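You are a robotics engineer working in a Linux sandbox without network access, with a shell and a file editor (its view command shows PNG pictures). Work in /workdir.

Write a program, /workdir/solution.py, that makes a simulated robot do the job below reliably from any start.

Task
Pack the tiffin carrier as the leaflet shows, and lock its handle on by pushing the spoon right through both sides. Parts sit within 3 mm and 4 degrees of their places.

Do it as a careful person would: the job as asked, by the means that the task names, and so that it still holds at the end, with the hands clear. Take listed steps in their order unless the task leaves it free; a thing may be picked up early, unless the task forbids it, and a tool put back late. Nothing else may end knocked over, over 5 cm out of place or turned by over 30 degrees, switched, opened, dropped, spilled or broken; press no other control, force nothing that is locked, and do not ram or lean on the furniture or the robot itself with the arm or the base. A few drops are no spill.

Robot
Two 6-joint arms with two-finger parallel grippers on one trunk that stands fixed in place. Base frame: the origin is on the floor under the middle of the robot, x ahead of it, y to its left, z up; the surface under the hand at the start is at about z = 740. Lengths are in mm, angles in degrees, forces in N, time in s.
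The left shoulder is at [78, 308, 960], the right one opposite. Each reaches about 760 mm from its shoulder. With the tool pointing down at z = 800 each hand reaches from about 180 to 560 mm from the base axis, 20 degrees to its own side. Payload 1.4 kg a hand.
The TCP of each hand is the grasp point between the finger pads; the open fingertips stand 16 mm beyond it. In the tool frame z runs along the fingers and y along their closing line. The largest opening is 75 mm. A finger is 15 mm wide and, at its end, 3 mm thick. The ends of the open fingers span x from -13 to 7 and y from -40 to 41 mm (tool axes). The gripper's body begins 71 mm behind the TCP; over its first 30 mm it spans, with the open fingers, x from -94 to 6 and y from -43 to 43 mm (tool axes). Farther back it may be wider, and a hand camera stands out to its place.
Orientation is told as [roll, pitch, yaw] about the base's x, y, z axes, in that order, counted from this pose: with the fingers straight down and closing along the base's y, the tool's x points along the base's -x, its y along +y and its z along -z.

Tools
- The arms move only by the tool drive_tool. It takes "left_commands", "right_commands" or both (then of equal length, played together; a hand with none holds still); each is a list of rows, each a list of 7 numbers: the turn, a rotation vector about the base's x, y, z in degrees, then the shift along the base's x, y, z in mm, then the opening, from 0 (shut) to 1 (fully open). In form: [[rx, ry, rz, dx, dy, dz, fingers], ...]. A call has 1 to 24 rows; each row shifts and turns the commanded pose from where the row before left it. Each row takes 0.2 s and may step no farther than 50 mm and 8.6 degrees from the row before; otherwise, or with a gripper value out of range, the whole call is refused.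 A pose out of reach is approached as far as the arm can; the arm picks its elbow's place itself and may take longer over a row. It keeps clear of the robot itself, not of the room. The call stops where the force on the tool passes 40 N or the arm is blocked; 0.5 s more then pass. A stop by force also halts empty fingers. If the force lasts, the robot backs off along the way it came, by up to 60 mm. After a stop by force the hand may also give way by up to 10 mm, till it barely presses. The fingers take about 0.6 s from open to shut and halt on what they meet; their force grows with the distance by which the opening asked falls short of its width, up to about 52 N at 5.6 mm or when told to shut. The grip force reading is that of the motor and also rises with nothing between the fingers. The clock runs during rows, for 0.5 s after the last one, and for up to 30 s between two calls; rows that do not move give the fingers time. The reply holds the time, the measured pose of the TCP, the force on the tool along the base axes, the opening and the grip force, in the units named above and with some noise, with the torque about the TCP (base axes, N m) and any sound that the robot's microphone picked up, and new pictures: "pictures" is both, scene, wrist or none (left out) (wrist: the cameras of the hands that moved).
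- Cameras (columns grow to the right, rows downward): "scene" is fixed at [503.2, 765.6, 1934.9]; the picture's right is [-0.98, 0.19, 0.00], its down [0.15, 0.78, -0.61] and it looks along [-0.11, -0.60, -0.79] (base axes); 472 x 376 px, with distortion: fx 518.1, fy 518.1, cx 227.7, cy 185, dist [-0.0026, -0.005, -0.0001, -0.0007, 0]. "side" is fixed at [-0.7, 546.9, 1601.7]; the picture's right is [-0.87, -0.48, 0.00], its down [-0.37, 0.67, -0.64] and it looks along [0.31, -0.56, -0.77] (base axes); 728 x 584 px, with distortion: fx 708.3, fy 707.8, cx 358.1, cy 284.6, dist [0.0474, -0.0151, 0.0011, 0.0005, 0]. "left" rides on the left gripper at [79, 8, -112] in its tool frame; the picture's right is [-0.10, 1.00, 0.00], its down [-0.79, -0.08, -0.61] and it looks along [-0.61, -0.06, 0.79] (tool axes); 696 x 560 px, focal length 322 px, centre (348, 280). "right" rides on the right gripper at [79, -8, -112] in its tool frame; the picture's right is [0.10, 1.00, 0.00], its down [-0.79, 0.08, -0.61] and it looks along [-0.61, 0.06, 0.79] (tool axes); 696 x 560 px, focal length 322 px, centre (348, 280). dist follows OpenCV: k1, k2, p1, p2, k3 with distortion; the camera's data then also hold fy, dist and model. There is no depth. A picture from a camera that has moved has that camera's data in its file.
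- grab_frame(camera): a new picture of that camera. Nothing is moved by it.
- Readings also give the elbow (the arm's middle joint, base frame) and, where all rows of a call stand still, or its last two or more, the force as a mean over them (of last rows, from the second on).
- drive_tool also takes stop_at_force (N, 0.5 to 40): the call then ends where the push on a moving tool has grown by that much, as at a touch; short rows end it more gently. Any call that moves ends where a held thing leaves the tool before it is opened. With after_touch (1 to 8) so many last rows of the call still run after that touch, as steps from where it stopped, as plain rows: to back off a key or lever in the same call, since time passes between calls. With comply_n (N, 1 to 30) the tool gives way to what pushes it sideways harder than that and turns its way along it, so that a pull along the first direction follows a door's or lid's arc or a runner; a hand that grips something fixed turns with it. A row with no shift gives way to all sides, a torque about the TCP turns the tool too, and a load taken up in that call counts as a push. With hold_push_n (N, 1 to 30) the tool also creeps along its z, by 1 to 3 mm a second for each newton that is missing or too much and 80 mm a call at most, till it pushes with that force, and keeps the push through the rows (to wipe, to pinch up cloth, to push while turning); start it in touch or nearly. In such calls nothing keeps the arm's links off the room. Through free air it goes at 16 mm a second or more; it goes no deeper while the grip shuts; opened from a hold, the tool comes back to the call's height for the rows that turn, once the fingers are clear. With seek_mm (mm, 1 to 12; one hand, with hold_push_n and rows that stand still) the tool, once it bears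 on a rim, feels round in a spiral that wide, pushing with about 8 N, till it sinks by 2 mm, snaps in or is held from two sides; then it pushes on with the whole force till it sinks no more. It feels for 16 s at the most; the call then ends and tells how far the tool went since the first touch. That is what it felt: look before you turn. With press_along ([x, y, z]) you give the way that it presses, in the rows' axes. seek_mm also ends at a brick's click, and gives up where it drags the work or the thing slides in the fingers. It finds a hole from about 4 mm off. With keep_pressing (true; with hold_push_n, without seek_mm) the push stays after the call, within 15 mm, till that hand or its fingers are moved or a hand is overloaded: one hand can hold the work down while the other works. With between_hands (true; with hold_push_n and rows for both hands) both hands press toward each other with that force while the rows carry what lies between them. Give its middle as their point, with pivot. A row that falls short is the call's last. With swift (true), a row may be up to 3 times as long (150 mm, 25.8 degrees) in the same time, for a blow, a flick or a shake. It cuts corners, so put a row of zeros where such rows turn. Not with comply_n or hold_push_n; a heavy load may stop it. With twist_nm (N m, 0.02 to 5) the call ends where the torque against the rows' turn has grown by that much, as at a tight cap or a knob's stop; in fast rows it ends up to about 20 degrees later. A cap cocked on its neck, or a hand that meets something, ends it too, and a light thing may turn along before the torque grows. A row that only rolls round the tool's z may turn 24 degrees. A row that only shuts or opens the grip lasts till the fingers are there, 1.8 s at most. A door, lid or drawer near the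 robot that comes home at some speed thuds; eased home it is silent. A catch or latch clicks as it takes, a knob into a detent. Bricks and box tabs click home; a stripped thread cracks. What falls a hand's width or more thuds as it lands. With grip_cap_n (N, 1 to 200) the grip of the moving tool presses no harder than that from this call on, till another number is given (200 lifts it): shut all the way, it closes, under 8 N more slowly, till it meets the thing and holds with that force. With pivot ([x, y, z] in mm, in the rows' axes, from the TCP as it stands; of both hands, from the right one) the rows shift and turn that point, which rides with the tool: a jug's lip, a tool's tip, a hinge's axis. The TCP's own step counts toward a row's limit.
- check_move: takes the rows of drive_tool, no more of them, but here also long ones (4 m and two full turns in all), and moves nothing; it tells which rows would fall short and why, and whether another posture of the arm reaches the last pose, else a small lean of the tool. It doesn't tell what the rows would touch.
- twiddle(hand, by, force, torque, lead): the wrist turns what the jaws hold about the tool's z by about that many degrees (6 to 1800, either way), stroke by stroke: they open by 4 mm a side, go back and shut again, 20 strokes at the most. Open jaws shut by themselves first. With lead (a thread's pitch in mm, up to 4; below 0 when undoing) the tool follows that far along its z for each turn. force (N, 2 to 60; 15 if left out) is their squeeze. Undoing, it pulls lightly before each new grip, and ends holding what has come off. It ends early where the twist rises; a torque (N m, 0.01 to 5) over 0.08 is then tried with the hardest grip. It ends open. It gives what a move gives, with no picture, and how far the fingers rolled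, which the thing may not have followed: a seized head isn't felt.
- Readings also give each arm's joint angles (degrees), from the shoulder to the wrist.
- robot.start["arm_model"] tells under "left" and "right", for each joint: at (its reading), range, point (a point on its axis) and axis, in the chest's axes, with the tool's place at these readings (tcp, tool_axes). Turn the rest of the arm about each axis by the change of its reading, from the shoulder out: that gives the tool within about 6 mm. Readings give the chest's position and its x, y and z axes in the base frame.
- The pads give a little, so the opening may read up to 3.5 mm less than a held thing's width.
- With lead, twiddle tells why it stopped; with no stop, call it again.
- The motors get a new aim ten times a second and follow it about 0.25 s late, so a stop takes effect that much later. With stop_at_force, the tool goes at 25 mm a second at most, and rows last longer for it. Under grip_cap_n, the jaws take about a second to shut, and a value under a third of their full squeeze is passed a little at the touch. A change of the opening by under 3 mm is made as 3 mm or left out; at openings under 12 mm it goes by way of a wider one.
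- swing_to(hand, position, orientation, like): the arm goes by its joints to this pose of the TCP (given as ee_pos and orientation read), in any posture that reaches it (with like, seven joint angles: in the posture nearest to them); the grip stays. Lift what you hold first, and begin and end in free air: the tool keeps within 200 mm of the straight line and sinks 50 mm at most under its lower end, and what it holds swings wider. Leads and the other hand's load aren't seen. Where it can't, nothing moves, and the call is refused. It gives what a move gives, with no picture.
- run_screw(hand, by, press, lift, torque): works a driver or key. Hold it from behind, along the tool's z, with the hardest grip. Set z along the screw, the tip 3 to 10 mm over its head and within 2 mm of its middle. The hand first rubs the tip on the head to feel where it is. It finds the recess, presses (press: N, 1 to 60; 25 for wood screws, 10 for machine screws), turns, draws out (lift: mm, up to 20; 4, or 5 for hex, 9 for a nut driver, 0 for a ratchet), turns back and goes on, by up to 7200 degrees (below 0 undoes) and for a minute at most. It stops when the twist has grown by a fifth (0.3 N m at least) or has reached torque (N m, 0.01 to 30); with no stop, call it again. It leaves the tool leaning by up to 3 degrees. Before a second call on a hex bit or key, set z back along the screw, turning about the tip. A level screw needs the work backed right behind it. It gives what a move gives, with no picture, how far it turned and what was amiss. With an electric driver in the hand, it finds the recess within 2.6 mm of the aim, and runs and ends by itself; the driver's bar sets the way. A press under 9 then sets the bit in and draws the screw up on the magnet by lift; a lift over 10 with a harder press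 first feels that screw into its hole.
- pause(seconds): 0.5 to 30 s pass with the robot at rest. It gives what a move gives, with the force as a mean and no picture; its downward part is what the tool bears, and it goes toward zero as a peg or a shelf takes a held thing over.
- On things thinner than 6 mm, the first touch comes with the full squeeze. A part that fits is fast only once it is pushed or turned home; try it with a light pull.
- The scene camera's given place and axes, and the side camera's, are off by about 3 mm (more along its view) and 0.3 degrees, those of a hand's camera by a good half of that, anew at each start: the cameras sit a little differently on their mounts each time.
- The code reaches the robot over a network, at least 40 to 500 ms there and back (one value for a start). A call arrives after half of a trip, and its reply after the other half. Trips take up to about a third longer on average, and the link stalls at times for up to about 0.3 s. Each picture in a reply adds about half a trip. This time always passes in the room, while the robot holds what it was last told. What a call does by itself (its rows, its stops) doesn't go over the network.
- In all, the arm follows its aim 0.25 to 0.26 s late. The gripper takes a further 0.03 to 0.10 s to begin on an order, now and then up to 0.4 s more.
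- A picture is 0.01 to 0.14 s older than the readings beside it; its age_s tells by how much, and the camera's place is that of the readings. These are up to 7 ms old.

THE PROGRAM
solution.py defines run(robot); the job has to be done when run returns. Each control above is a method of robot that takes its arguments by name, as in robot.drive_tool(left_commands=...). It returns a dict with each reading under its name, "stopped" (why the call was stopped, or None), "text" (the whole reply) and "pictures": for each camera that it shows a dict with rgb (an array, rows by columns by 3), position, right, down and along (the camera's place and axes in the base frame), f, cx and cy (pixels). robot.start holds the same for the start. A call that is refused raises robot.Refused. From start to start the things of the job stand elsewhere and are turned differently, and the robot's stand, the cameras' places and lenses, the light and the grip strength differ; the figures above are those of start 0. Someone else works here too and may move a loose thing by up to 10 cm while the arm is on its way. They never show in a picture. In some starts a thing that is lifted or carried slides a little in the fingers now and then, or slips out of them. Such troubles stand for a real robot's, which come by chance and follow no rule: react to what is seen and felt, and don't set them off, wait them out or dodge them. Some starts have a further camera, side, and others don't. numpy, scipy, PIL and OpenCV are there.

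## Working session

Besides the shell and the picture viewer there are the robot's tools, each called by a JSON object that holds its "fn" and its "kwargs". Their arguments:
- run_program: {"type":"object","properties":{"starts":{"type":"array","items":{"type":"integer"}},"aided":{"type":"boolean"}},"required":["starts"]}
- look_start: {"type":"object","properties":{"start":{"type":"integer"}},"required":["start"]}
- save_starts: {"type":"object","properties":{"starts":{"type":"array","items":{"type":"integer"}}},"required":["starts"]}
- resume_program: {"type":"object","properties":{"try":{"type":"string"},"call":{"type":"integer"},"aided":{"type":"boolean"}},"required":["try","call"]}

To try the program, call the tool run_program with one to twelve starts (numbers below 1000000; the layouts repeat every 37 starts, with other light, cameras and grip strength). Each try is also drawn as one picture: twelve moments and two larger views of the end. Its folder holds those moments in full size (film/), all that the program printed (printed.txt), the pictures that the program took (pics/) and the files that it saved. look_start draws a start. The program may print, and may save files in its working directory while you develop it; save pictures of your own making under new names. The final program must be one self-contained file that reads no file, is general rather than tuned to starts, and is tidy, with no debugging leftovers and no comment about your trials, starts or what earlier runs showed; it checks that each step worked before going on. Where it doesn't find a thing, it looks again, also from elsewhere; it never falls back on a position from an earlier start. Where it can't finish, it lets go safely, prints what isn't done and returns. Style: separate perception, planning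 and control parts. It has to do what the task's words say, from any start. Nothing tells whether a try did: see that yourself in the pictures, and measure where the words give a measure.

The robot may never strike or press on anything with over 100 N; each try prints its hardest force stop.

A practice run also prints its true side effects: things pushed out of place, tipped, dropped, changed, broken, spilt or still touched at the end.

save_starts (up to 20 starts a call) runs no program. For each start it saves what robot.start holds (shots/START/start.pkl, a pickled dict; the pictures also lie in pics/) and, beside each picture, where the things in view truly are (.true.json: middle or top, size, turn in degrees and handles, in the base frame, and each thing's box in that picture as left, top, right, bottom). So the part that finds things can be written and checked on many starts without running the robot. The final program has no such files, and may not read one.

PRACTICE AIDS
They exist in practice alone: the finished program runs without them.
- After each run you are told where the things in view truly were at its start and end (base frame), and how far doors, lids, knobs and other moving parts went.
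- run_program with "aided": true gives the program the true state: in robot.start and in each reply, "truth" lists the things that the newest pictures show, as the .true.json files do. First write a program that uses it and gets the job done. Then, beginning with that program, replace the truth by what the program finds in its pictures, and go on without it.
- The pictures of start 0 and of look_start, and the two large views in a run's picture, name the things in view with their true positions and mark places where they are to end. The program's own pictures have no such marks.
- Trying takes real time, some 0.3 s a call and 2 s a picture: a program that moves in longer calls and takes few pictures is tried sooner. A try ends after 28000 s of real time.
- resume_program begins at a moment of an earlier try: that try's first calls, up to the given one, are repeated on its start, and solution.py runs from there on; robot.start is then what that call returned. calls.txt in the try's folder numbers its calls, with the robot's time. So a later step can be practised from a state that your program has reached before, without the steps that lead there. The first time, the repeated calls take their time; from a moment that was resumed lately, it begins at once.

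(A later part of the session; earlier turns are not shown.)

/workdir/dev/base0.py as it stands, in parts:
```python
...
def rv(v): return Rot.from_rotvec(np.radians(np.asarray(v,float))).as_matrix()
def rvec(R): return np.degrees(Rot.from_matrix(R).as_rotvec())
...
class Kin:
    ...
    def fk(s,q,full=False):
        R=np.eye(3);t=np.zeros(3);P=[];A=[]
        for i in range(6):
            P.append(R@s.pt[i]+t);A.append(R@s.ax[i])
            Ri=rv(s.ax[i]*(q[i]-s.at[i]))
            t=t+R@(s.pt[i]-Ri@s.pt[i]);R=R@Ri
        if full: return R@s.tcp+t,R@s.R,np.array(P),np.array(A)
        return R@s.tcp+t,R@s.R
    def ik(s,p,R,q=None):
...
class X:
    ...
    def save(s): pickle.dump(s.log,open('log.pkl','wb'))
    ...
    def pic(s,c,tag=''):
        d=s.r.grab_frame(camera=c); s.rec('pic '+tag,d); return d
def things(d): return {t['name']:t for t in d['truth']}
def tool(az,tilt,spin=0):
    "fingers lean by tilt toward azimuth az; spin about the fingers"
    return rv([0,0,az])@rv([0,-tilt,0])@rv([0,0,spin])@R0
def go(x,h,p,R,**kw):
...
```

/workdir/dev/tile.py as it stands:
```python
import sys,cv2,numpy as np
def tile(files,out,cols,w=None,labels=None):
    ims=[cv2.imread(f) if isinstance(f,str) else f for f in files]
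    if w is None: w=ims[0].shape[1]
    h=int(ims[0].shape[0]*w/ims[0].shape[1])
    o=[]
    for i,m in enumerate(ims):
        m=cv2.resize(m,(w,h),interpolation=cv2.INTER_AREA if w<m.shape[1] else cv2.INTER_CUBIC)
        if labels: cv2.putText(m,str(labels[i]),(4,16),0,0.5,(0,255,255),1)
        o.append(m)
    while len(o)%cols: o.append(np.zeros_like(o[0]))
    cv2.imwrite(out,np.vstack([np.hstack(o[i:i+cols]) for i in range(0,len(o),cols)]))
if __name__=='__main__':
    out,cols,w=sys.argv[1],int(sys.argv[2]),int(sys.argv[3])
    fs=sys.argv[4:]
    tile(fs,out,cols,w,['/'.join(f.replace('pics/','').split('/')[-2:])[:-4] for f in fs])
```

{"fn": "run_program", "kwargs": {"starts": [4,18,29], "aided": true}}

```text
start 4: the program ran to its end; ended at 155 s after 118 calls; force stops 0; side effects: none; picture: runs/006_start4/film.png
truly, at the start (base frame, mm): tiffin frame middle [399.0, -22.0, 846.0], turned -89.0 degrees; rice tin middle [264.0, 231.0, 762.0], turned -70.0 degrees; spinach tin middle [260.0, -108.0, 762.0], turned -85.0 degrees; bean tin middle [505.0, 113.0, 762.0], turned -97.0 degrees; empty tin middle [425.0, -167.0, 762.0], turned -88.0 degrees; curd cup middle [219.0, -277.0, 753.0], turned -73.0 degrees; pickle cup middle [304.0, -203.0, 753.0], turned 91.0 degrees; tiffin lid middle [260.0, 84.0, 753.0], turned -78.0 degrees; tiffin handle middle [448.0, 239.0, 774.0], turned 30.0 degrees; locking spoon middle [544.0, -165.0, 760.0], turned -88.0 degrees; spoon rest middle [544.0, -153.0, 750.0], turned -88.0 degrees; tiffin leaflet middle [679.0, -41.0, 873.0], turned -91.0 degrees
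truly, at the end (base frame, mm): tiffin frame middle [399.0, -22.0, 846.0], turned -89.0 degrees; rice tin middle [264.0, 231.0, 762.0], turned -70.0 degrees; spinach tin middle [260.0, -108.0, 762.0], turned -85.0 degrees; bean tin middle [505.0, 113.0, 762.0], turned -97.0 degrees; empty tin middle [425.0, -167.0, 762.0], turned -88.0 degrees; curd cup middle [219.0, -277.0, 753.0], turned -73.0 degrees; pickle cup middle [304.0, -203.0, 753.0], turned 91.0 degrees; tiffin lid middle [260.0, 84.0, 753.0], turned -78.0 degrees; tiffin handle middle [448.0, 239.0, 774.0], turned 30.0 degrees; locking spoon middle [544.0, -165.0, 760.0], turned -88.0 degrees; spoon rest middle [544.0, -153.0, 750.0], turned -88.0 degrees
4.0, 2.6, -2.4] w 74.9 0.1 
left  t 116.7 cmd [ 368.4  136.7 1005.3] [ -1.3 -19.  -66.5] err [ 0.2  0.8 -0.8] [ 0.3 -0.7  0.4] F [-2.0, 0.0, -2.1] w 74.9 0.1 
left  t 118.0 cmd [ 361.2  127.2 1008.9] [  2.  -18.6 -66.3] err [ 1.5  0.6 -4.8] [ 0.2  0.8 -0.3] F [4.2, -1.6, 1.6] w 74.9 0.0 
left  t 120.2 cmd [ 453.    54.3 1008.9] [ 14.6 -15.6 -75.9] err [ 0.  -1.2  4.2] [-1.2 -0.2  0.4] F [-8.1, 5.4, -4.7] w 74.9 0.0 
left  t 122.7 cmd [ 297.6   52.6 1007. ] [ 10.7 -28.9 -77. ] err [ 1.3  2.  -4.1] [1.1 0.2 0.3] F [2.3, -1.5, 0.9] w 74.9 0.0 
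left  t 126.0 cmd [ 385.1  109.8 1015.6] [ -5.7 -32.3 -15.3] err [-4.  -0.3 -0.4] [-0.1 -0.2 -1. ] F [-2.7, 0.7, -1.3] w 74.9 0.0 
left  t 128.3 cmd [ 300.2  165.8 1022.7] [ -0.8 -27.2 -22.4] err [ 2.8 -1.8  0.4] [-0.6 -0.1  0.3] F [2.0, -1.8, 1.6] w 74.9 0.1 
left  t 130.2 cmd [ 298.3  157.4 1023.8] [ -0.7 -30.8 -21.3] err [-0.   1.4 -0.6] [ 0.3  0.7 -0.2] F [1.8, -0.2, 1.6] w 74.9 0.1 
left  t 131.5 cmd [ 300.2  165.8 1022.7] [ -0.8 -27.2 -22.4] err [-1.1  0.9 -2.1] [ 0.1 -0.1  0.2] F [-1.9, 1.7, -1.9] w 74.9 0.0 
left  t 133.3 cmd [ 307.9  170.7 1022.6] [ -2.6 -24.3 -22.5] err [-0.6  0.9 -2.1] [ 0.  -0.5  0.3] F [-3.1, 1.4, -3.8] w 74.9 0.1 
left  t 134.8 cmd [ 300.2  165.8 1022.7] [ -0.8 -27.2 -22.4] err [ 0.5 -0.3 -1.6] [ 0.3  0.8 -0.3] F [4.5, -0.6, 2.6] w 74.9 0.1 
left  t 137.0 cmd [ 336.3   73.7 1000.5] [ -0.4 -40.2 -36.6] err [-0.5  3.   4.2] [-0.4 -0.2  0.9] F [-0.3, -0.3, 2.0] w 74.9 0.1 
left  t 139.6 cmd [ 459.8   27.8 1025.5] [  6.6 -45.5 -52.6] err [-2.2  1.1  1.4] [-0.4 -0.6  0.4] F [-3.9, 1.9, -1.5] w 74.9 0.1 
left  t 142.2 cmd [ 332.5  122.5 1000.8] [ -0.2 -19.6 -31.9] err [ 1.8 -5.1 -1.5] [-0.4 -0.  -0.7] F [3.3, -1.3, 2.6] w 74.9 0.0 
left  t 144.7 cmd [ 285.5   20.3 1016.9] [ -7.4 -38.7 -21.7] err [ 0.1  0.2 -3.3] [ 0.6  0.7 -0.6] F [2.7, -1.5, 1.7] w 74.9 0.0 
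left  t 146.6 cmd [ 275.3   14.8 1019. ] [ -9.1 -41.2 -20. ] err [ 1.3  0.6 -3.3] [ 0.5  0.5 -0.4] F [0.4, 1.6, -0.6] w 74.9 0.1 
left  t 147.9 cmd [ 285.5   20.3 1016.9] [ -7.4 -38.7 -21.7] err [-0.8  0.4 -0.5] [-0.5 -0.2  0.1] F [-2.1, 3.3, -2.8] w 74.9 0.0 
left  t 149.8 cmd [ 296.1   27.4 1008.1] [ -5.7 -34.4 -24.4] err [ 0.4  0.2 -2.4] [-0.4 -0.5  0.3] F [-2.0, 1.8, -2.1] w 74.9 0.1 
left  t 151.1 cmd [ 285.5   20.3 1016.9] [ -7.4 -38.7 -21.7] err [ 1.1  0.7 -4.5] [ 0.6  0.7 -0.6] F [1.6, -2.3, 1.2] w 74.9 0.0 
left  t 153.9 cmd [ 260.  228. 1000.] [  0. -10.   0.] err [ 1.  -1.5 -0.2] [ 0.  -0.8  0. ] F [-2.8, -0.5, -1.4] w 74.9 0.0

start 18: the program ran to its end; ended at 142 s after 118 calls; force stops 0; side effects: none; picture: runs/006_start18/film.png
truly, at the start (base frame, mm): tiffin frame middle [402.0, -17.0, 846.0], turned -92.0 degrees; rice tin middle [269.0, 224.0, 762.0], turned -7.0 degrees; spinach tin middle [256.0, -87.0, 762.0], turned 167.0 degrees; bean tin middle [400.0, 178.0, 762.0], turned -91.0 degrees; empty tin middle [404.0, -175.0, 762.0], turned -85.0 degrees; curd cup middle [244.0, -310.0, 753.0], turned 171.0 degrees; pickle cup middle [490.0, -307.0, 753.0], turned 75.0 degrees; tiffin lid middle [264.0, 71.0, 753.0], turned 98.0 degrees; tiffin handle middle [656.0, 233.0, 774.0], turned 151.0 degrees; locking spoon middle [529.0, -135.0, 760.0], turned -92.0 degrees; spoon rest middle [529.0, -123.0, 750.0], turned -92.0 degrees; tiffin leaflet middle [675.0, -85.0, 873.0], turned -89.0 degrees
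truly, at the end (base frame, mm): tiffin frame middle [402.0, -17.0, 846.0], turned -92.0 degrees; rice tin middle [269.0, 224.0, 762.0], turned -7.0 degrees; spinach tin middle [256.0, -87.0, 762.0], turned 167.0 degrees; bean tin middle [400.0, 178.0, 762.0], turned -91.0 degrees; empty tin middle [404.0, -175.0, 762.0], turned -85.0 degrees; curd cup middle [244.0, -310.0, 753.0], turned 171.0 degrees; pickle cup middle [490.0, -307.0, 753.0], turned 75.0 degrees; tiffin lid middle [264.0, 71.0, 753.0], turned 98.0 degrees; tiffin handle middle [656.0, 233.0, 774.0], turned 151.0 degrees; locking spoon middle [529.0, -135.0, 760.0], turned -92.0 degrees; spoon rest middle [529.0, -123.0, 750.0], turned -92.0 degrees
.5  0.2] F [-0.5, -0.7, -1.1] w 75.0 0.0 
left  t 107.2 cmd [ 367.6  141.8 1006.3] [ -1.6 -18.6 -65.9] err [0.5 1.9 0.2] [ 0.6 -0.5  0.3] F [-2.6, 0.3, -2.5] w 75.0 0.1 
left  t 108.4 cmd [ 361.2  132.2 1008.9] [  2.  -18.6 -66.3] err [ 1.2  0.6 -2.7] [ 0.1  1.1 -0.3] F [1.4, -0.2, 0.1] w 75.0 0.0 
left  t 110.4 cmd [ 453.    59.3 1008.9] [ 14.6 -15.4 -75.9] err [-1.7  1.2  3.8] [-1.  -0.2  0.4] F [-3.7, 2.6, -2.6] w 75.0 0.1 
left  t 112.7 cmd [ 297.6   57.6 1007. ] [ 10.8 -28.6 -77. ] err [ 0.2  2.  -2.4] [0.9 0.3 0.1] F [2.0, -2.4, 2.4] w 75.0 0.0 
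left  t 115.8 cmd [ 385.1  114.8 1015.6] [ -5.4 -32.3 -15.4] err [-3.9  0.   0.5] [-0.5 -0.2 -1.2] F [-2.6, 1.0, -2.0] w 75.0 0.1 
left  t 117.8 cmd [ 300.2  170.8 1022.7] [ -0.7 -27.1 -22.5] err [ 2.2 -3.3  0.6] [-0.8 -0.2 -0.2] F [3.7, -1.6, 2.7] w 75.0 0.0 
left  t 119.5 cmd [ 297.5  160.9 1023.5] [ -0.6 -30.9 -21.7] err [-0.8  0.7  0.5] [-0.2  0.7 -0.3] F [2.8, -0.1, 2.3] w 75.0 0.1 
left  t 120.9 cmd [ 300.2  170.8 1022.7] [ -0.7 -27.1 -22.5] err [-0.2  1.5 -1.9] [ 0.2 -0.3  0.4] F [-1.5, -0.2, -1.3] w 75.0 0.0 
left  t 122.5 cmd [ 306.9  174.1 1022.7] [ -2.7 -24.5 -22.8] err [-0.   1.4 -1.4] [ 0.1 -0.4  0.4] F [-2.8, 0.6, -2.1] w 75.0 0.1 
left  t 123.7 cmd [ 300.2  170.8 1022.7] [ -0.7 -27.1 -22.5] err [0.3 1.2 0.8] [-0.2  0.3 -0.3] F [3.2, -1.2, 0.8] w 75.0 0.0 
left  t 125.8 cmd [ 336.3   78.7 1000.5] [ -0.3 -40.2 -36.7] err [-0.4  2.7  5. ] [-0.2  0.   0.7] F [-0.1, 1.0, 2.4] w 75.0 0.1 
left  t 128.1 cmd [ 459.8   32.8 1025.5] [  6.8 -45.4 -52.7] err [0.1 2.8 2.1] [-0.2 -0.4  0.5] F [-7.1, 2.3, -3.6] w 75.0 0.0 
left  t 130.6 cmd [ 332.5  127.5 1000.8] [ -0.1 -19.5 -31.9] err [ 3.2 -2.7  0.2] [-0.3  0.1 -0.6] F [3.1, -1.3, 1.7] w 75.0 0.0 
left  t 132.8 cmd [ 285.5   25.3 1016.9] [ -7.2 -38.7 -21.8] err [-2.1  1.4 -2.2] [ 0.3  0.8 -0.5] F [2.8, -2.9, 3.4] w 75.0 0.2 
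left  t 134.5 cmd [ 273.2   21.1 1020. ] [ -9.2 -41.2 -19.8] err [-1.1  1.3 -1. ] [ 0.5  0.6 -0.5] F [2.9, -2.3, 2.1] w 75.0 0.1 
left  t 135.7 cmd [ 285.5   25.3 1016.9] [ -7.2 -38.7 -21.8] err [-2.5  3.  -2.7] [-0.2 -0.2  0.2] F [-1.7, 2.6, -2.4] w 75.0 0.0 
left  t 137.3 cmd [ 293.3   33.5 1009.8] [ -5.9 -34.3 -24.2] err [-1.5  1.8 -0.6] [-0.1 -0.6  0.8] F [-1.8, 1.1, -1.8] w 75.0 0.2 
left  t 138.5 cmd [ 285.5   25.3 1016.9] [ -7.2 -38.7 -21.8] err [-1.5  1.3 -0.8] [ 0.3  0.6 -0.2] F [3.1, -1.8, 1.0] w 75.0 0.1 
left  t 141.2 cmd [ 260.  233. 1000.] [  0. -10.   0.] err [1.8 1.  2.9] [ 0.  -1.1  0.3] F [0.1, -0.7, 2.3] w 75.0 0.1

start 29: the program ran to its end; ended at 161 s after 118 calls; force stops 0; side effects: none; picture: runs/006_start29/film.png
truly, at the start (base frame, mm): tiffin frame middle [403.0, -79.0, 846.0], turned -95.0 degrees; rice tin middle [270.0, 147.0, 762.0], turned -103.0 degrees; spinach tin middle [264.0, -260.0, 762.0], turned 37.0 degrees; bean tin middle [421.0, 140.0, 762.0], turned -116.0 degrees; empty tin middle [421.0, -238.0, 762.0], turned -97.0 degrees; curd cup middle [471.0, -382.0, 753.0], turned -65.0 degrees; pickle cup middle [306.0, -417.0, 753.0], turned -178.0 degrees; tiffin lid middle [227.0, -19.0, 753.0], turned -83.0 degrees; tiffin handle middle [588.0, 186.0, 774.0], turned 7.0 degrees; locking spoon middle [521.0, -133.0, 760.0], turned -89.0 degrees; spoon rest middle [521.0, -120.0, 750.0], turned -89.0 degrees; tiffin leaflet middle [660.0, -127.0, 873.0], turned -89.0 degrees
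truly, at the end (base frame, mm): tiffin frame middle [403.0, -79.0, 846.0], turned -95.0 degrees; rice tin middle [270.0, 147.0, 762.0], turned -103.0 degrees; spinach tin middle [264.0, -260.0, 762.0], turned 37.0 degrees; bean tin middle [421.0, 140.0, 762.0], turned -116.0 degrees; empty tin middle [421.0, -238.0, 762.0], turned -97.0 degrees; curd cup middle [471.0, -382.0, 753.0], turned -65.0 degrees; pickle cup middle [306.0, -417.0, 753.0], turned -178.0 degrees; tiffin lid middle [227.0, -19.0, 753.0], turned -83.0 degrees; tiffin handle middle [588.0, 186.0, 774.0], turned 7.0 degrees; locking spoon middle [521.0, -133.0, 760.0], turned -89.0 degrees; spoon rest middle [521.0, -120.0, 750.0], turned -89.0 degrees
[-2.9, 1.2, -2.5] w 75.1 0.1 
left  t 121.4 cmd [ 369.1   81.3 1003.1] [ -1.5 -18.7 -66.4] err [-0.3  0.1  0.7] [ 0.3 -0.6  0.5] F [-1.8, 0.1, -0.6] w 75.1 0.0 
left  t 122.7 cmd [ 361.2   70.2 1008.9] [  1.8 -19.1 -66.3] err [ 1.7 -0.5 -4.8] [ 0.1  1.1 -0.3] F [3.0, -2.3, 1.7] w 75.1 0.1 
left  t 125.1 cmd [ 453.    -2.7 1008.9] [ 13.9 -18.1 -76.2] err [-1.  -1.   6.7] [-1.5 -0.1  0.2] F [-2.2, 3.4, -1.1] w 75.1 0.0 
left  t 127.8 cmd [ 297.6   -4.4 1007. ] [  9.9 -32.3 -77. ] err [ -3.5   3.9 -12.6] [ 2.   1.1 -0.1] F [2.3, -1.7, -1.0] w 75.1 0.1 
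left  t 131.2 cmd [ 385.1   52.8 1015.6] [ -9.5 -33.2 -13.8] err [-3.7 -1.7 -0.3] [-0.3  0.1 -0.8] F [-4.9, 2.5, -3.3] w 75.1 0.1 
left  t 133.7 cmd [ 300.2  108.8 1022.7] [ -2.2 -27.7 -21.9] err [ 2.5 -5.   0.4] [-0.9  0.   0.2] F [2.9, -1.3, 2.0] w 75.1 0.0 
left  t 135.7 cmd [ 295.9   97.1 1025.2] [ -3.2 -31.5 -20.2] err [-0.8 -0.7 -1.3] [ 0.3  0.8 -0.6] F [0.7, -0.1, 0.4] w 75.1 0.1 
left  t 137.0 cmd [ 300.2  108.8 1022.7] [ -2.2 -27.7 -21.9] err [-0.5  0.8 -0.9] [-0.  -0.1  0.2] F [-1.6, 0.6, -1.4] w 75.1 0.0 
left  t 139.0 cmd [ 309.6  111.3 1020.3] [ -3.6 -24.5 -22.1] err [-0.3  0.8 -1.6] [ 0.3 -0.5  0.6] F [-2.7, 1.3, -2.5] w 75.1 0.1 
left  t 140.3 cmd [ 300.2  108.8 1022.7] [ -2.2 -27.7 -21.9] err [ 1.2 -0.2 -1.4] [-0.   0.8 -0.3] F [2.7, -0.7, 2.5] w 75.1 0.0 
left  t 142.8 cmd [ 336.3   16.7 1000.5] [ -1.4 -40.8 -36. ] err [2.3 0.2 4.8] [-0.5  0.2  0.4] F [1.0, 0.0, 2.3] w 75.1 0.0 
left  t 145.4 cmd [ 459.8  -29.2 1025.5] [  4.7 -47.3 -51.5] err [-1.   1.7  1.3] [0.1 0.  0.6] F [-6.9, 4.7, -3.9] w 75.1 0.1 
left  t 148.2 cmd [ 332.5   65.5 1000.8] [ -1.7 -20.5 -31.5] err [ 1.  -0.5 -1.4] [-0.2  0.5 -0.5] F [-1.2, 2.6, -1.8] w 75.1 0.0 
left  t 150.7 cmd [ 285.5  -36.7 1016.9] [-10.  -39.5 -20.2] err [ 0.4 -0.8 -2.2] [ 0.6  0.8 -0.5] F [1.8, -2.3, 1.2] w 75.1 0.0 
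left  t 152.8 cmd [ 273.2  -43.4 1023. ] [-12.3 -41.8 -18.1] err [ 1.   0.4 -3.3] [ 0.7  0.8 -0.8] F [1.5, -1.9, 0.8] w 75.1 0.1 
left  t 154.3 cmd [ 285.5  -36.7 1016.9] [-10.  -39.5 -20.2] err [-1.1  0.7  0. ] [-0.2 -0.4  0.2] F [-3.0, 4.5, -3.7] w 75.1 0.2 
left  t 156.2 cmd [ 299.   -30.1 1006.8] [ -7.6 -35.2 -23.3] err [-0.3  0.8 -0.9] [-0.3 -0.3  0.5] F [-1.9, 1.7, -2.5] w 75.1 0.1 
left  t 157.6 cmd [ 285.5  -36.7 1016.9] [-10.  -39.5 -20.2] err [ 1.2 -1.2 -3.9] [ 0.6  0.7 -0.3] F [1.9, -3.3, 1.4] w 75.1 0.0 
left  t 160.5 cmd [ 260.  171. 1000.] [  0. -10.   0.] err [ 4.  -3.   0.1] [ 0.5 -0.5  0.3] F [2.3, -1.0, 1.1] w 75.1 0.0
```

```bash
cd /workdir; df -h . | tail -1; cat > dev/cal0.py <<'E'
import sys; sys.path.insert(0,'/workdir/dev')
from base0 import *
from scipy.optimize import least_squares
from tile import tile
np.set_printoptions(precision=2,suppress=True,linewidth=200,sign=' ',floatmode='fixed')
def campose(p):
    u,_,v=np.linalg.svd(np.array([p['right'],p['down'],p['along']]).T); return np.array(p['position']),u@v
def proj(P,c,R,p):
    X=(P-c)@R; return X[:,:2]/np.maximum(X[:,2:],1)*p['f']+[p['cx']-.5,p['cy']-.5]
def circ(c,r,n=72):
    a=np.linspace(0,2*np.pi,n,endpoint=False); return np.array(c)+r*np.c_[np.cos(a),np.sin(a),0*a]
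def samp(im,u): return cv2.remap(im,u[...,0].astype('f4'),u[...,1].astype('f4'),cv2.INTER_LINEAR)
def handmask(L,h):
    ims=np.array([d['pictures'][h]['rgb'].max(2) for t,c,d in L if h in d.get('pictures',{})])
    m=(np.percentile(ims,85,axis=0)<85).astype(np.uint8); m[400:]=1
    return cv2.dilate(m,np.ones((9,9)))
def fit(p,rings,mask):
    c0,Ra=campose(p); g=np.sqrt(p['rgb'].min(2).astype('f4')/255)
    th=cv2.morphologyEx(g,cv2.MORPH_TOPHAT,np.ones((7,7)))*(1-mask); th=cv2.GaussianBlur(np.minimum(th,.15),(0,0),2.5)
    P=np.vstack([circ(*r) for r in rings]); best=[]
    piv=c0+Ra[:,2]*137
    def pose(x): 
        D=Ra@rv(x[:3])@Ra.T; return piv+D@(c0-piv)+x[3:6],D@Ra
    for a in np.arange(-9,9.1,1.5):
      for b in np.arange(-9,9.1,1.5):
        for e in np.arange(-6,6.1,1.5):
            u=proj(P,*pose(np.r_[a,b,e,0,0,0]),p); 
            o=np.array([[i,j] for i in(-12,-6,0,6,12) for j in(-12,-6,0,6,12)])
            s=samp(th,u[None]+o[:,None]).sum(1); k=s.argmax()
            best.append((s[k],a,b,e,*(-Ra@np.r_[o[k],0]*1.0)))
    x=np.array(max(best)[1:])
    g=cv2.GaussianBlur(g,(0,0),.6)
    for rng in (8,5,3,2,2):
        u=proj(P,*pose(x),p); u2=proj(np.vstack([np.roll(circ(*r),1,0) for r in rings]),*pose(x),p)-proj(np.vstack([np.roll(circ(*r),-1,0) for r in rings]),*pose(x),p)
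        n=u2[:,::-1]*[1,-1]; n/=np.linalg.norm(n,axis=1)[:,None]+1e-9
        ok=(u>6).all(1)&(u<[690,400]).all(1)&(samp(mask,u[None])[0]==0)
        s=np.arange(-rng,rng+.1,.25); w=(1.25*p['f']/np.linalg.norm(P-c0,axis=1)+1.2)[:,None,None]
        U=u[:,None]+s[None,:,None]*n[:,None]
        m,a,b=samp(g,U),samp(g,U+w*n[:,None]),samp(g,U-w*n[:,None])
        r=m-(a+b)/2; k=r.argmax(1); i=np.arange(len(k))
        ok&=(m-np.maximum(a,b))[i,k]>0.03
        if ok.sum()<20: return None
        t=U[i,k]
        f=lambda x: np.r_[((proj(P,*pose(x),p)-t)*n).sum(1)[ok],x[:3]/20,x[3:]/40]
        sol=least_squares(f,x,loss='cauchy',f_scale=rng/5); x=sol.x
    J=sol.jac; sd=np.sqrt(np.diag(np.linalg.inv(J.T@J)))*0.3
    return pose(x),ok.reshape(len(rings),-1).sum(1),np.median(abs(sol.fun)),sd,proj(P,*pose(x),p)
if __name__=='__main__':
  out={}
  for s in (4,18,29):
    L=pickle.load(open(f'runs/006_start{s}/log.pkl','rb')); T=things(L[0][2])
    M={h:handmask(L,h) for h in('left','right')}
    if s==4: L+=pickle.load(open(f'runs/005_start{s}/log.pkl','rb'))
    rings=[([*t['centre'][:2],783.5],51.8) for n,t in T.items() if n.endswith(' tin')]+[([*t['centre'][:2],765.5],20.3) for n,t in T.items() if n.endswith('cup')]
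    for h in('right','left'):
      last={}
      for t,c,d in L:
        last={**last,**d}
        if h not in d.get('pictures',{}): continue
        p=d['pictures'][h]; r=fit(p,rings,M[h])
        if r is None: continue
        (cc,R),n,e,sd,u=r; c0,Ra=campose(p); D=R@Ra.T; tcp=np.array(last[h+'_ee_pos'])
        dt=cc+D@(tcp-c0)-tcp
        if s==4: print(s,h[0],n.sum(),round(e,2),rvec(D),dt,sd[:3].max().round(2),sd[3:].max().round(2))
        out.setdefault((s,h),[]).append(dict(D=D,dt=dt,e=e,n=n,sd=sd,last={k:v for k,v in last.items() if k!='pictures'},cmd=c[h],cam=(c0,Ra)))
  pickle.dump(out,open('dev/cal0.pkl','wb'))
E
time python3 dev/cal0.py
```

```text
/dev/vda        252G  2.0G   80G   3% /
4 r 268 0.25 [ 0.55  3.76 -4.27] [ 1.08 -2.44  1.83] 0.07 0.31
4 r 283 0.25 [ 0.20  4.09 -4.09] [-5.50 -7.58 -4.37] 0.05 0.26
4 r 42 0.26 [ 2.32  2.69  8.03] [-18.89 -16.46  -4.42] 0.43 2.07
4 r 280 0.25 [-0.45  3.85 -3.82] [-2.83 -4.99 -0.95] 0.07 0.31
4 r 135 0.73 [-0.52  9.14 -3.56] [14.07 -8.04  6.75] 0.12 0.82
4 r 102 0.26 [-0.74  4.98  2.07] [ -7.73 -19.50  -5.52] 0.13 0.52
4 r 137 0.66 [-0.73  9.05 -3.85] [13.59 -6.39  8.23] 0.14 0.75
4 r 83 0.17 [ 0.92  4.49 -3.11] [-3.45 -2.48 -3.80] 0.16 1.0
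4 r 56 0.7 [ 19.44   4.78  18.16] [  79.44   -6.24 -106.94] 0.28 1.67
4 r 221 0.26 [-0.19  4.61 -2.89] [ 1.50 -9.16 -4.99] 0.08 0.32
4 r 41 0.39 [ 8.04  4.01  5.53] [  7.95 -17.01 -34.19] 0.52 3.54
4 r 45 0.65 [ 7.03  1.54  0.27] [-29.81  -8.69 -27.34] 0.36 2.09
4 r 46 0.7 [ 16.17   6.52  12.97] [ 74.45 -10.85 -90.59] 0.76 3.36
4 r 241 0.24 [-0.22  4.37 -3.40] [-3.42 -8.44 -4.14] 0.07 0.34
4 r 46 0.77 [ 13.58   4.36  10.07] [ 54.33 -45.83 -73.06] 0.5 3.19
4 r 24 0.41 [-0.69  7.11  1.77] [  2.54  20.54   8.48] 2.1 9.43
4 r 254 0.25 [-1.23  4.15 -3.65] [-2.94 -9.45 -3.18] 0.08 0.46
4 r 262 0.25 [-1.32  3.92 -3.70] [-3.37 -9.94 -3.14] 0.07 0.41
4 r 253 0.25 [-1.23  4.08 -3.94] [ -2.70 -10.91  -3.54] 0.08 0.44
4 r 44 0.15 [ 1.69  3.82  8.57] [-0.88 -4.91 -5.87] 0.42 2.38
4 r 105 0.23 [-0.37  4.17 -3.53] [-1.02 -9.34 -4.90] 0.2 0.95
4 r 166 0.25 [-0.62  3.95 -3.40] [-1.82 -7.53 -4.02] 0.11 0.47
4 r 164 0.23 [-0.50  3.95 -3.38] [-1.66 -7.38 -3.93] 0.11 0.47
4 r 170 0.24 [-0.43  4.09 -3.65] [-0.69 -9.42 -4.24] 0.12 0.48
4 r 306 0.25 [ 1.47  3.64 -3.78] [-1.08 -0.21 -0.78] 0.05 0.26
4 r 268 0.25 [ 0.55  3.76 -4.27] [ 1.08 -2.44  1.83] 0.07 0.31
4 r 187 0.25 [ 0.18  4.54 -3.66] [-2.05 -6.69 -3.78] 0.07 0.27
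4 r 112 0.21 [-0.51  4.06 -3.07] [-3.17 -8.48 -7.47] 0.07 0.37
4 r 45 0.3 [-5.65  5.24 11.90] [ -7.99 -15.05 -35.11] 0.37 1.12
4 r 49 0.26 [ 5.10 -0.68 -3.79] [-42.64 -28.95  -2.65] 0.21 1.82
4 r 41 0.36 [ 4.82  1.42 -6.76] [-29.46   6.42 -12.96] 0.62 4.27
4 r 57 0.23 [ 2.39  5.28  7.94] [ 9.61  5.45 -5.70] 0.79 3.47
4 l 322 0.25 [ 0.53  2.69 -3.25] [ 1.38  7.60 -2.23] 0.04 0.16
4 l 122 0.18 [-2.55  1.63 -3.74] [ 0.68 -3.90 -1.56] 0.06 0.33
4 l 306 0.25 [ 1.77  1.27 -3.72] [ 3.01  7.12 -6.92] 0.04 0.29
4 l 174 0.23 [ 1.21  1.96 -3.90] [-2.90  4.52 -4.49] 0.09 0.35
4 l 86 0.23 [ 2.25  2.83 -3.61] [ 2.84  6.29 -6.28] 0.18 0.7
4 l 160 0.25 [ 2.36  1.92 -4.20] [  4.66  10.83 -10.33] 0.09 0.48
4 l 159 0.25 [ 2.65  1.77 -4.40] [ 3.62  9.08 -9.59] 0.09 0.51
4 l 166 0.26 [ 2.48  1.98 -4.19] [  4.58  10.68 -10.12] 0.09 0.51
4 l 239 0.25 [ 0.92  2.38 -3.99] [ 0.13  5.73 -5.99] 0.06 0.4
4 l 306 0.25 [ 2.06  2.15 -3.89] [ 2.96  9.81 -6.52] 0.06 0.25
4 l 240 0.25 [ 1.63  1.22 -4.03] [ 4.17  2.00 -9.09] 0.05 0.35
4 l 203 0.24 [ 0.36  1.67 -3.61] [ 1.84  4.90 -4.63] 0.05 0.29
4 l 215 0.25 [ 0.51  1.78 -3.92] [ 1.67  4.07 -4.27] 0.05 0.28
4 l 197 0.25 [ 0.30  1.81 -3.63] [ 1.77  5.26 -4.63] 0.06 0.31
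4 l 249 0.25 [ 1.39  2.43 -3.84] [ 5.19  6.70 -7.15] 0.06 0.35
4 l 226 0.26 [ 2.31  1.36 -4.00] [ 6.41  7.72 -9.01] 0.08 0.48
4 l 191 0.24 [ 1.94  1.72 -4.09] [-1.11  5.12 -7.70] 0.06 0.31
4 l 282 0.25 [ 1.41  2.11 -4.08] [-0.42  4.67 -7.08] 0.06 0.42
4 l 281 0.24 [ 1.46  2.10 -4.08] [-0.51  4.61 -6.77] 0.05 0.38
4 l 284 0.24 [ 1.30  2.19 -3.85] [-0.24  5.55 -6.83] 0.05 0.38
4 l 264 0.25 [ 2.93  1.14 -3.68] [ 3.26  7.64 -9.54] 0.04 0.29
4 l 77 0.23 [ 3.16  0.29 -3.00] [-1.89  5.63 -7.75] 0.17 0.95
4 l 301 0.24 [ 1.03  2.37 -3.88] [ 1.76  6.98 -5.48] 0.05 0.26
4 l 274 0.27 [ 3.66  1.25 -3.94] [  3.99   9.89 -11.42] 0.05 0.26
4 l 270 0.25 [ 3.70  1.05 -4.03] [  2.47   8.71 -11.29] 0.05 0.26
4 l 277 0.26 [ 3.62  1.25 -3.96] [  3.95  10.11 -11.47] 0.05 0.25
4 l 213 0.26 [-0.28  2.64 -3.69] [-2.37  1.97 -2.41] 0.04 0.22
4 l 322 0.25 [ 0.53  2.69 -3.25] [ 1.38  7.60 -2.23] 0.04 0.16
4 l 130 0.22 [-1.43  2.60 -3.22] [-1.05  1.03  0.37] 0.05 0.18
4 l 71 0.22 [-2.12  2.43 -2.42] [-4.87  0.53  1.03] 3.25 9.08
4 l 60 0.13 [-1.49  2.90 -3.55] [-2.94  4.16 -3.22] 0.13 0.25
4 l 60 0.16 [-0.12  3.19 -3.48] [-2.89  4.19 -2.92] 0.14 0.16
4 l 66 0.13 [-1.43  2.53 -3.31] [ 0.06  3.32  0.80] 0.18 0.57
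4 l 65 0.44 [-9.89  0.28 -0.72] [ 6.69 -3.36 -1.70] 0.1 0.42
4 l 156 0.39 [-2.01  0.70 -6.30] [12.83 -2.74 -7.61] 0.06 0.31
4 l 52 0.15 [ 0.56  3.21 -1.11] [-2.11  7.22 -5.88] 4.34 7.88
4 l 299 0.25 [ 0.28  1.02 -3.39] [ 2.75  4.59 -4.53] 0.04 0.22
4 l 236 0.25 [ 0.34  0.39 -3.26] [ 4.93  4.95 -4.77] 0.06 0.38
real	0m56.320s
user	0m56.144s
sys	0m0.237s
```

```bash
cd /workdir; cat > dev/cal1.py <<'E'
from cal0 import *
D=pickle.load(open('dev/cal0.pkl','rb'))
def grav(K,q):
    p,R,P,A=K.fk(q,True)
    ms=[(1,1.4,(P[1]+P[2])/2),(2,1.0,(P[2]+P[3])/2),(3,.45,P[4]),(4,.4,P[5]),(5,.7,P[5]+R[:,2]*40)]
    return np.array([sum(A[j]@np.cross(c-P[j],[0,0,-9.81*m])/1000 for k,m,c in ms if k>=j) for j in range(6)])
for (s,h),rows in D.items():
    K=Kin(rows[0]['last']['arm_model'][h],np.array([0,0,960.]))
    rows=[r for r in rows if r['e']<0.33 and r['n'].sum()>110]
    for r in rows:
        l=r['last']; r['q']=q=np.array(l[h+'_joint angles'])[[0,1,3,4,5,6]]
        r['dq']=K.ik(*r['cmd'],q)[0]-q; r['g']=grav(K,q); r['fk']=K.fk(q)
    def res(x,use):
        x=x*use;o=[]
        for r in rows:
            p0,Ra=r['fk']
            p,R=K.fk(r['q']+x[:6]+x[6:12]*r['g']+x[12:18]*np.tanh(r['dq']/.15)+x[30:36]*(r['q']-K.at)/50)
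            p=p+R@x[21:24]+x[27:30]+np.cross(np.radians(x[24:27]),p-K.pt[0]); R=rv(x[24:27])@R@rv(x[18:21])
            o.append(np.r_[rvec(R@Ra.T@r['D'].T)/.15,(p-p0-r['dt'])/.7])
        return np.array(o)
    for name,idx in [('off+mount',[0,3]),('+flex',[0,1,3]),('+back',[0,1,2,3]),('+base',[0,1,2,3,4]),('+gain',[0,1,2,3,5])]:
        use=np.zeros((6,6));use[idx]=1;use=use.ravel()
        sd=np.r_[[3]*6,[.5]*6,[.3]*6,[.5]*3,[3]*3,[1]*3,[5]*3,[1]*6]
        sol=least_squares(lambda x:np.r_[res(x,use).ravel(),x/sd],np.zeros(36),loss='soft_l1',max_nfev=8)
        e=res(sol.x,use); print(s,h,len(rows),name,np.sqrt((e**2).mean(0))*np.r_[[.15]*3,[.7]*3])
        if name=='+back': print(sol.x.reshape(6,6)[:4])
E
time python3 dev/cal1.py
```

```text
4 right 15 off+mount [ 0.21  0.33  0.19  2.54  1.79  1.54]
4 right 15 +flex [ 0.46  0.71  1.18  2.65  1.87  2.13]
4 right 15 +back [ 0.53  0.84  1.44  2.53  1.79  1.56]
[[-1.61  0.20 -0.01  1.29 -0.69  1.83]
 [-0.00  0.07  0.01  0.78 -0.03 -0.00]
 [ 0.06 -0.13 -0.15 -0.08  0.17 -0.45]
 [-0.19  0.83  1.77 -0.04  0.03 -0.29]]
4 right 15 +base [ 0.61  0.65  0.57  2.55  1.42  1.39]
4 right 15 +gain [ 0.48  0.75  1.61  2.43  1.84  1.67]
4 left 29 off+mount [ 0.20  0.21  0.22  1.52  2.44  1.88]
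4 left 29 +flex [ 0.61  0.26  0.46  3.57  2.50  2.06]
4 left 29 +back [ 0.44  0.14  0.55  2.84  3.21  2.34]
[[-1.62  1.41 -0.27  0.66 -1.42 -2.70]
 [ 0.00  0.02 -0.06  0.53 -0.26  0.00]
 [ 0.14  0.02  0.05 -0.04 -0.05 -0.21]
 [ 0.71  0.49  2.00 -0.58  0.81 -0.01]]
4 left 29 +base [ 0.59  0.25  0.87  2.62  2.18  2.26]
4 left 29 +gain [ 0.44  0.27  0.89  1.99  2.39  1.74]
18 right 16 off+mount [ 0.19  0.20  0.19  0.92  0.67  1.00]
18 right 16 +flex [ 0.17  0.17  0.18  1.11  0.62  0.78]
18 right 16 +back [ 0.32  0.20  0.17  1.32  0.73  1.10]
[[ 0.26  0.05 -0.16  0.17  1.45  2.09]
 [-0.00 -0.01  0.04  0.23 -0.08 -0.00]
 [-0.21 -0.03 -0.08  0.03 -0.06 -0.06]
 [ 0.28 -0.21  1.35 -0.20  0.82 -0.12]]
18 right 16 +base [ 0.14  0.15  0.10  1.33  0.96  0.52]
18 right 16 +gain [ 0.32  0.22  0.16  1.41  0.61  1.43]
18 left 23 off+mount [ 0.45  0.22  0.23  1.66  1.77  1.91]
18 left 23 +flex [ 1.47  0.40  3.65  2.64  2.08  2.63]
18 left 23 +back [ 1.18  0.32  3.23  2.52  2.10  2.81]
[[-0.09  0.12  0.00  0.14  0.62 -1.09]
 [ 0.00  0.05  0.07  0.12  0.01 -0.00]
 [-0.09 -0.07  0.01  0.07  0.01  0.15]
 [-0.28  0.35  0.97 -0.04  0.14 -0.02]]
18 left 23 +base [ 0.96  0.35  3.20  2.63  2.16  2.57]
18 left 23 +gain [ 1.39  0.35  3.30  2.31  2.15  3.06]
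29 right 22 off+mount [ 0.18  0.25  0.20  0.80  2.75  2.96]
29 right 22 +flex [ 0.24  0.22  0.20  0.92  2.68  2.10]
29 right 22 +back [ 0.25  0.21  0.21  0.70  2.33  2.07]
[[-0.25  2.44 -2.66  1.89  1.07 -0.90]
 [ 0.00 -0.08  0.25  0.06  0.04  0.00]
 [-0.30  0.03 -0.03 -0.11 -0.09 -0.21]
 [-0.50  0.03  0.07 -1.36 -1.16 -1.60]]
29 right 22 +base [ 0.27  0.32  0.21  0.64  1.86  2.09]
29 right 22 +gain [ 0.28  0.24  0.26  0.59  1.82  1.80]
29 left 19 off+mount [ 0.59  0.24  0.21  1.74  3.74  2.89]
29 left 19 +flex [ 1.86  0.61  2.76  9.07  3.11  2.84]
29 left 19 +back [ 1.85  0.62  2.81  8.77  3.17  2.92]
[[ 0.23 -0.04 -0.03 -0.24 -0.33  0.54]
 [-0.00 -0.04 -0.18 -0.17  0.01  0.00]
 [ 0.10  0.04 -0.01 -0.02 -0.11 -0.04]
 [ 0.06 -0.27 -0.47  0.04 -0.09  0.04]]
29 left 19 +base [ 1.83  0.64  3.00  7.60  3.16  3.08]
29 left 19 +gain [ 1.78  0.62  2.54  8.66  3.29  3.17]
real	0m23.836s
user	0m23.975s
sys	0m0.044s
```

```bash
cd /workdir; cat > dev/cal1.py <<'E'
from cal0 import *
D=pickle.load(open('dev/cal0.pkl','rb'))
def grav(K,q):
    p,R,P,A=K.fk(q,True)
    ms=[(1,1.4,(P[1]+P[2])/2),(2,1.0,(P[2]+P[3])/2),(3,.45,P[4]),(4,.4,P[5]),(5,.7,P[5]+R[:,2]*40)]
    return np.array([sum(A[j]@np.cross(c-P[j],[0,0,-9.81*m])/1000 for k,m,c in ms if k>=j) for j in range(6)])
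for (s,h),rows in D.items():
    K=Kin(rows[0]['last']['arm_model'][h],np.array([0,0,960.]))
    rows=[r for r in rows if r['e']<0.3 and r['n'].sum()>120]
    B={};y=[]
    for r in rows:
        l=r['last']; q=np.array(l[h+'_joint angles'])[[0,1,3,4,5,6]]
        dq=K.ik(*r['cmd'],q)[0]-q; g=grav(K,q); p,R,P,A=K.fk(q,True)
        J=np.vstack([A.T,np.radians(np.cross(A,p-P).T)]);Z=np.zeros((3,3));I=np.eye(3)
        for k,v in dict(off=J*3,flex=J*g*.5,back=J*np.tanh(dq/.15)*.3,gback=J*np.tanh(g/.1)*.3,gain=J*(q-K.at)/50,
            mount=np.block([[R*.2,Z],[np.radians(np.cross(R.T,p-r['cam'][0]).T)*.2,R*2]]),
            toolt=np.vstack([Z,R*10]),toolr=np.vstack([R*3,Z]),baset=np.vstack([Z,I*10]),baser=np.vstack([I,np.radians(np.cross(I,p-P[0]).T)]),
            length=np.vstack([np.zeros((3,5)),(np.diff(P,axis=0)/np.linalg.norm(np.diff(P,axis=0),axis=1)[:,None]).T*5])).items(): B.setdefault(k,[]).append(v)
        y.append(np.r_[rvec(r['D']),r['dt']])
    y=np.concatenate(y);w=np.tile(1/np.r_[[.15]*3,[.7]*3],len(rows))
    print(s,h,len(rows))
    for use in ['off mount flex back','off mount flex back baset','off mount flex back toolt','off mount flex back gain','off mount flex back length','off mount flex back baset gback','off mount flex back baset gback baser','off mount flex back baset gback gain']:
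        Bs=[np.vstack(B[k]) for k in use.split()];A=np.hstack(Bs);ww=w.copy()
        for it in range(8):
            Aw=A*ww[:,None]; x=np.linalg.solve(Aw.T@Aw+np.eye(A.shape[1]),Aw.T@(y*ww)); e=A@x-y; ww=w/np.sqrt(1+(e*w/3)**2)
        print('  ',np.sqrt((e.reshape(-1,6)**2).mean(0)),use)
        if use.endswith('gback'):
            sc=dict(off=3,flex=.5,back=.3,gback=.3,mount=np.r_[[.2]*3,[2]*3],baset=10)
            print('      ',*[f'{k}{(v*sc[k])}' for k,v in zip(use.split(),np.split(x,np.cumsum([b.shape[1] for b in Bs])))])
E
time python3 dev/cal1.py
```

```text
4 right 14
   [ 0.31  0.18  0.14  2.17  1.65  0.91] off mount flex back
   [ 0.21  0.19  0.13  0.76  0.41  0.59] off mount flex back baset
   [ 0.32  0.18  0.14  2.29  1.61  0.89] off mount flex back toolt
   [ 0.29  0.16  0.08  1.31  2.78  0.92] off mount flex back gain
   [ 0.20  0.23  0.13  1.37  2.35  0.77] off mount flex back length
   [ 0.21  0.19  0.13  0.75  0.40  0.59] off mount flex back baset gback
       off[-0.25  1.05 -2.31  4.49 -1.10  3.76] mount[ 0.03 -0.03  0.01 -0.36  0.18 -0.83] flex[ 0.00 -0.02  0.05  0.73  0.14 -0.00] back[-0.20 -0.03 -0.07 -0.06 -0.07 -0.09] baset[10.96 -4.72 -7.07] gback[ 0.00  0.01 -0.02  0.09  0.04 -0.00]
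   [ 0.12  0.19  0.08  0.81  0.43  0.62] off mount flex back baset gback baser
   [ 0.17  0.22  0.06  0.61  0.42  0.55] off mount flex back baset gback gain
4 left 29
   [ 0.23  0.16  0.22  1.39  2.18  0.87] off mount flex back
   [ 0.19  0.13  0.21  1.02  0.86  0.81] off mount flex back baset
   [ 0.23  0.16  0.22  1.39  2.19  0.87] off mount flex back toolt
   [ 0.21  0.18  0.30  1.20  1.57  0.93] off mount flex back gain
   [ 0.21  0.13  0.22  1.36  2.17  0.85] off mount flex back length
   [ 0.19  0.12  0.19  1.04  0.90  0.80] off mount flex back baset gback
       off[-0.84 -0.31 -1.62  2.90 -1.89 -4.39] mount[ 0.06 -0.34  0.01  0.72  0.51  0.33] flex[ 0.00  0.04  0.26  0.16  0.26  0.00] back[-0.09 -0.07 -0.02 -0.03 -0.04 -0.01] baset[ 9.89 -2.91 -4.49] gback[ 0.00 -0.00 -0.02  0.02  0.29  0.00]
   [ 0.10  0.15  0.12  0.96  0.83  0.45] off mount flex back baset gback baser
   [ 0.19  0.12  0.19  1.05  0.91  0.79] off mount flex back baset gback gain
18 right 16
   [ 0.16  0.17  0.17  0.48  0.34  0.51] off mount flex back
   [ 0.15  0.16  0.17  0.54  0.32  0.50] off mount flex back baset
   [ 0.16  0.17  0.17  0.48  0.34  0.51] off mount flex back toolt
   [ 0.16  0.15  0.16  0.50  0.40  0.48] off mount flex back gain
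   [ 0.16  0.15  0.17  0.43  0.32  0.47] off mount flex back length
   [ 0.15  0.16  0.17  0.54  0.32  0.50] off mount flex back baset gback
       off[ 0.14 -0.79 -1.90 -0.09  1.85  3.29] mount[-0.10 -0.08 -0.01 -1.17  1.10  0.24] flex[ 0.00  0.07  0.48  0.11 -0.03 -0.00] back[-0.17 -0.01 -0.03 -0.04 -0.02 -0.03] baset[ 0.20  1.58  0.94] gback[ 0.00 -0.01 -0.02  0.01  0.04 -0.00]
   [ 0.06  0.14  0.10  0.50  0.29  0.22] off mount flex back baset gback baser
   [ 0.14  0.14  0.14  0.39  0.33  0.48] off mount flex back baset gback gain
18 left 21
   [ 0.24  0.17  0.19  1.52  1.70  1.25] off mount flex back
   [ 0.19  0.13  0.19  0.99  0.65  1.13] off mount flex back baset
   [ 0.24  0.17  0.19  1.45  1.77  1.24] off mount flex back toolt
   [ 0.25  0.18  0.26  1.26  0.90  1.33] off mount flex back gain
   [ 0.21  0.12  0.19  1.37  1.69  1.11] off mount flex back length
   [ 0.19  0.12  0.18  1.01  0.67  1.12] off mount flex back baset gback
       off[-0.13 -1.21  0.48  2.31 -0.20 -5.31] mount[-0.18 -0.13  0.01  0.96  0.74  1.95] flex[ 0.00  0.06 -0.06  0.60  0.09 -0.00] back[-0.15 -0.04 -0.09 -0.11 -0.03  0.04] baset[ 9.10 -6.52 -2.06] gback[ 0.00 -0.01  0.00  0.02  0.31 -0.00]
   [ 0.14  0.12  0.12  0.92  0.66  1.13] off mount flex back baset gback baser
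   [ 0.18  0.11  0.17  1.03  0.66  1.09] off mount flex back baset gback gain
29 right 16
   [ 0.20  0.18  0.23  0.52  2.54  1.10] off mount flex back
   [ 0.19  0.17  0.21  0.66  0.75  0.93] off mount flex back baset
   [ 0.20  0.19  0.23  0.59  2.51  1.09] off mount flex back toolt
   [ 0.20  0.18  0.32  0.59  1.64  1.06] off mount flex back gain
   [ 0.20  0.17  0.23  0.53  2.56  0.93] off mount flex back length
   [ 0.21  0.16  0.19  0.66  0.72  0.93] off mount flex back baset gback
       off[ 0.13 -0.76 -2.45  2.38  1.19 -0.56] mount[-0.47 -0.16  0.04 -1.91 -1.81 -3.12] flex[ 0.00  0.05  0.63 -0.20  0.06 -0.00] back[-0.17  0.02  0.02 -0.03 -0.06 -0.15] baset[11.98  4.30 -1.02] gback[ 0.00 -0.01 -0.02  0.03  0.13 -0.00]
   [ 0.20  0.14  0.20  0.60  0.72  0.98] off mount flex back baset gback baser
   [ 0.20  0.17  0.18  0.63  0.74  0.91] off mount flex back baset gback gain
29 left 16
   [ 0.26  0.30  0.17  1.00  1.93  1.99] off mount flex back
   [ 0.09  0.19  0.15  0.86  1.03  1.61] off mount flex back baset
   [ 0.25  0.31  0.17  1.01  1.99  1.99] off mount flex back toolt
   [ 0.22  0.30  0.19  0.95  1.75  1.99] off mount flex back gain
   [ 0.24  0.29  0.17  1.13  1.61  2.42] off mount flex back length
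   [ 0.09  0.18  0.14  0.90  1.01  1.58] off mount flex back baset gback
       off[-0.75 -0.52 -1.30 -3.53 -0.53  3.15] mount[ 0.16 -0.24 -0.02 -0.89  0.33 -1.91] flex[ 0.00  0.07  0.28  0.01  0.07  0.00] back[-0.08 -0.08 -0.11 -0.09 -0.05 -0.05] baset[-17.83   0.30   0.98] gback[ 0.00 -0.01 -0.01 -0.05  0.14  0.00]
   [ 0.08  0.17  0.15  0.89  0.93  1.39] off mount flex back baset gback baser
   [ 0.09  0.19  0.13  0.92  1.00  1.52] off mount flex back baset gback gain
real	0m0.565s
user	0m0.694s
sys	0m0.048s
```

```bash
cd /workdir; sed -i "s/^        print(h,tag,'t',d\['time'\]\(.*\))$/        print(h,tag,'t',d['time']\1,file=open('moves.txt','a'))/" dev/base0.py; cat dev/base0.py > solution.py; cat >> solution.py <<'E'
def run(robot):
    x=X(robot); T=things(robot.start)
    try:
        go(x,'left',[250,100,990],tool(-60,30))
        go(x,'left',[250,-20,960],tool(-86,52),hold=2)
        for az,g in ((0,1),(0,0),(90,0),(90,1),(90,.4),(45,.4),(-90,.4),(-90,0)):
            R=tool(az,0)
            if az==-90 and g==.4: go(x,'right',np.array([270,-300,930])+tool(-20,0)@[44,0,0],tool(-20,0))
            go(x,'right',np.array([270,-300,930])+R@[44,0,0],R,g=g,hold=5); x.pic('left'); x.pic('right')
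    finally: x.save()
E
```

```text
(no output)
```

{"fn": "run_program", "kwargs": {"starts": [22], "aided": true}}

```text
start 22: the program ran to its end; ended at 35 s after 27 calls; force stops 0; side effects: none; picture: runs/007_start22/film.png
truly, at the start (base frame, mm): tiffin frame middle [510.0, -121.0, 846.0], turned -104.0 degrees; rice tin middle [358.0, 117.0, 762.0], turned 119.0 degrees; spinach tin middle [361.0, -214.0, 762.0], turned -178.0 degrees; bean tin middle [582.0, 33.0, 762.0], turned -79.0 degrees; empty tin middle [517.0, -270.0, 762.0], turned -100.0 degrees; curd cup middle [632.0, -387.0, 753.0], turned -27.0 degrees; pickle cup middle [484.0, -450.0, 753.0], turned -132.0 degrees; tiffin lid middle [343.0, -34.0, 753.0], turned -2.0 degrees; tiffin handle middle [512.0, 161.0, 774.0], turned -6.0 degrees; locking spoon middle [620.0, -213.0, 760.0], turned -89.0 degrees; spoon rest middle [620.0, -201.0, 750.0], turned -89.0 degrees
truly, at the end (base frame, mm): tiffin frame middle [510.0, -121.0, 846.0], turned -104.0 degrees; rice tin middle [358.0, 117.0, 762.0], turned 119.0 degrees; spinach tin middle [361.0, -214.0, 762.0], turned -178.0 degrees; bean tin middle [582.0, 33.0, 762.0], turned -79.0 degrees; empty tin middle [517.0, -270.0, 762.0], turned -100.0 degrees; curd cup middle [632.0, -387.0, 753.0], turned -27.0 degrees; pickle cup middle [484.0, -450.0, 753.0], turned -132.0 degrees; tiffin lid middle [343.0, -34.0, 753.0], turned -2.0 degrees; tiffin handle middle [512.0, 161.0, 774.0], turned -6.0 degrees; locking spoon middle [620.0, -213.0, 760.0], turned -89.0 degrees; spoon rest middle [620.0, -201.0, 750.0], turned -89.0 degrees
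```

```bash
cd /workdir; cat > dev/t.py <<'E'
from cal0 import *
L=pickle.load(open('runs/007_start22/log.pkl','rb'))
ims=[];im2=[]
for t,c,d in L[1:]:
    if 'left' in d.get('pictures',{}):
        m=d['pictures']['left']['rgb'][::-1,::-1,::-1]; ims.append(((m[130:420,230:480]/255)**.55*255).astype(np.uint8))
    if 'right' in d.get('pictures',{}):
        m=d['pictures']['right']['rgb'][::-1,::-1,::-1]; im2.append(((m/255)**.6*255).astype(np.uint8))
tile(ims,'v/a.png',4,480); tile([im2[i] for i in(0,6,7)],'v/b.png',3,600)
E
python3 dev/t.py
```

```text
(no output)
```

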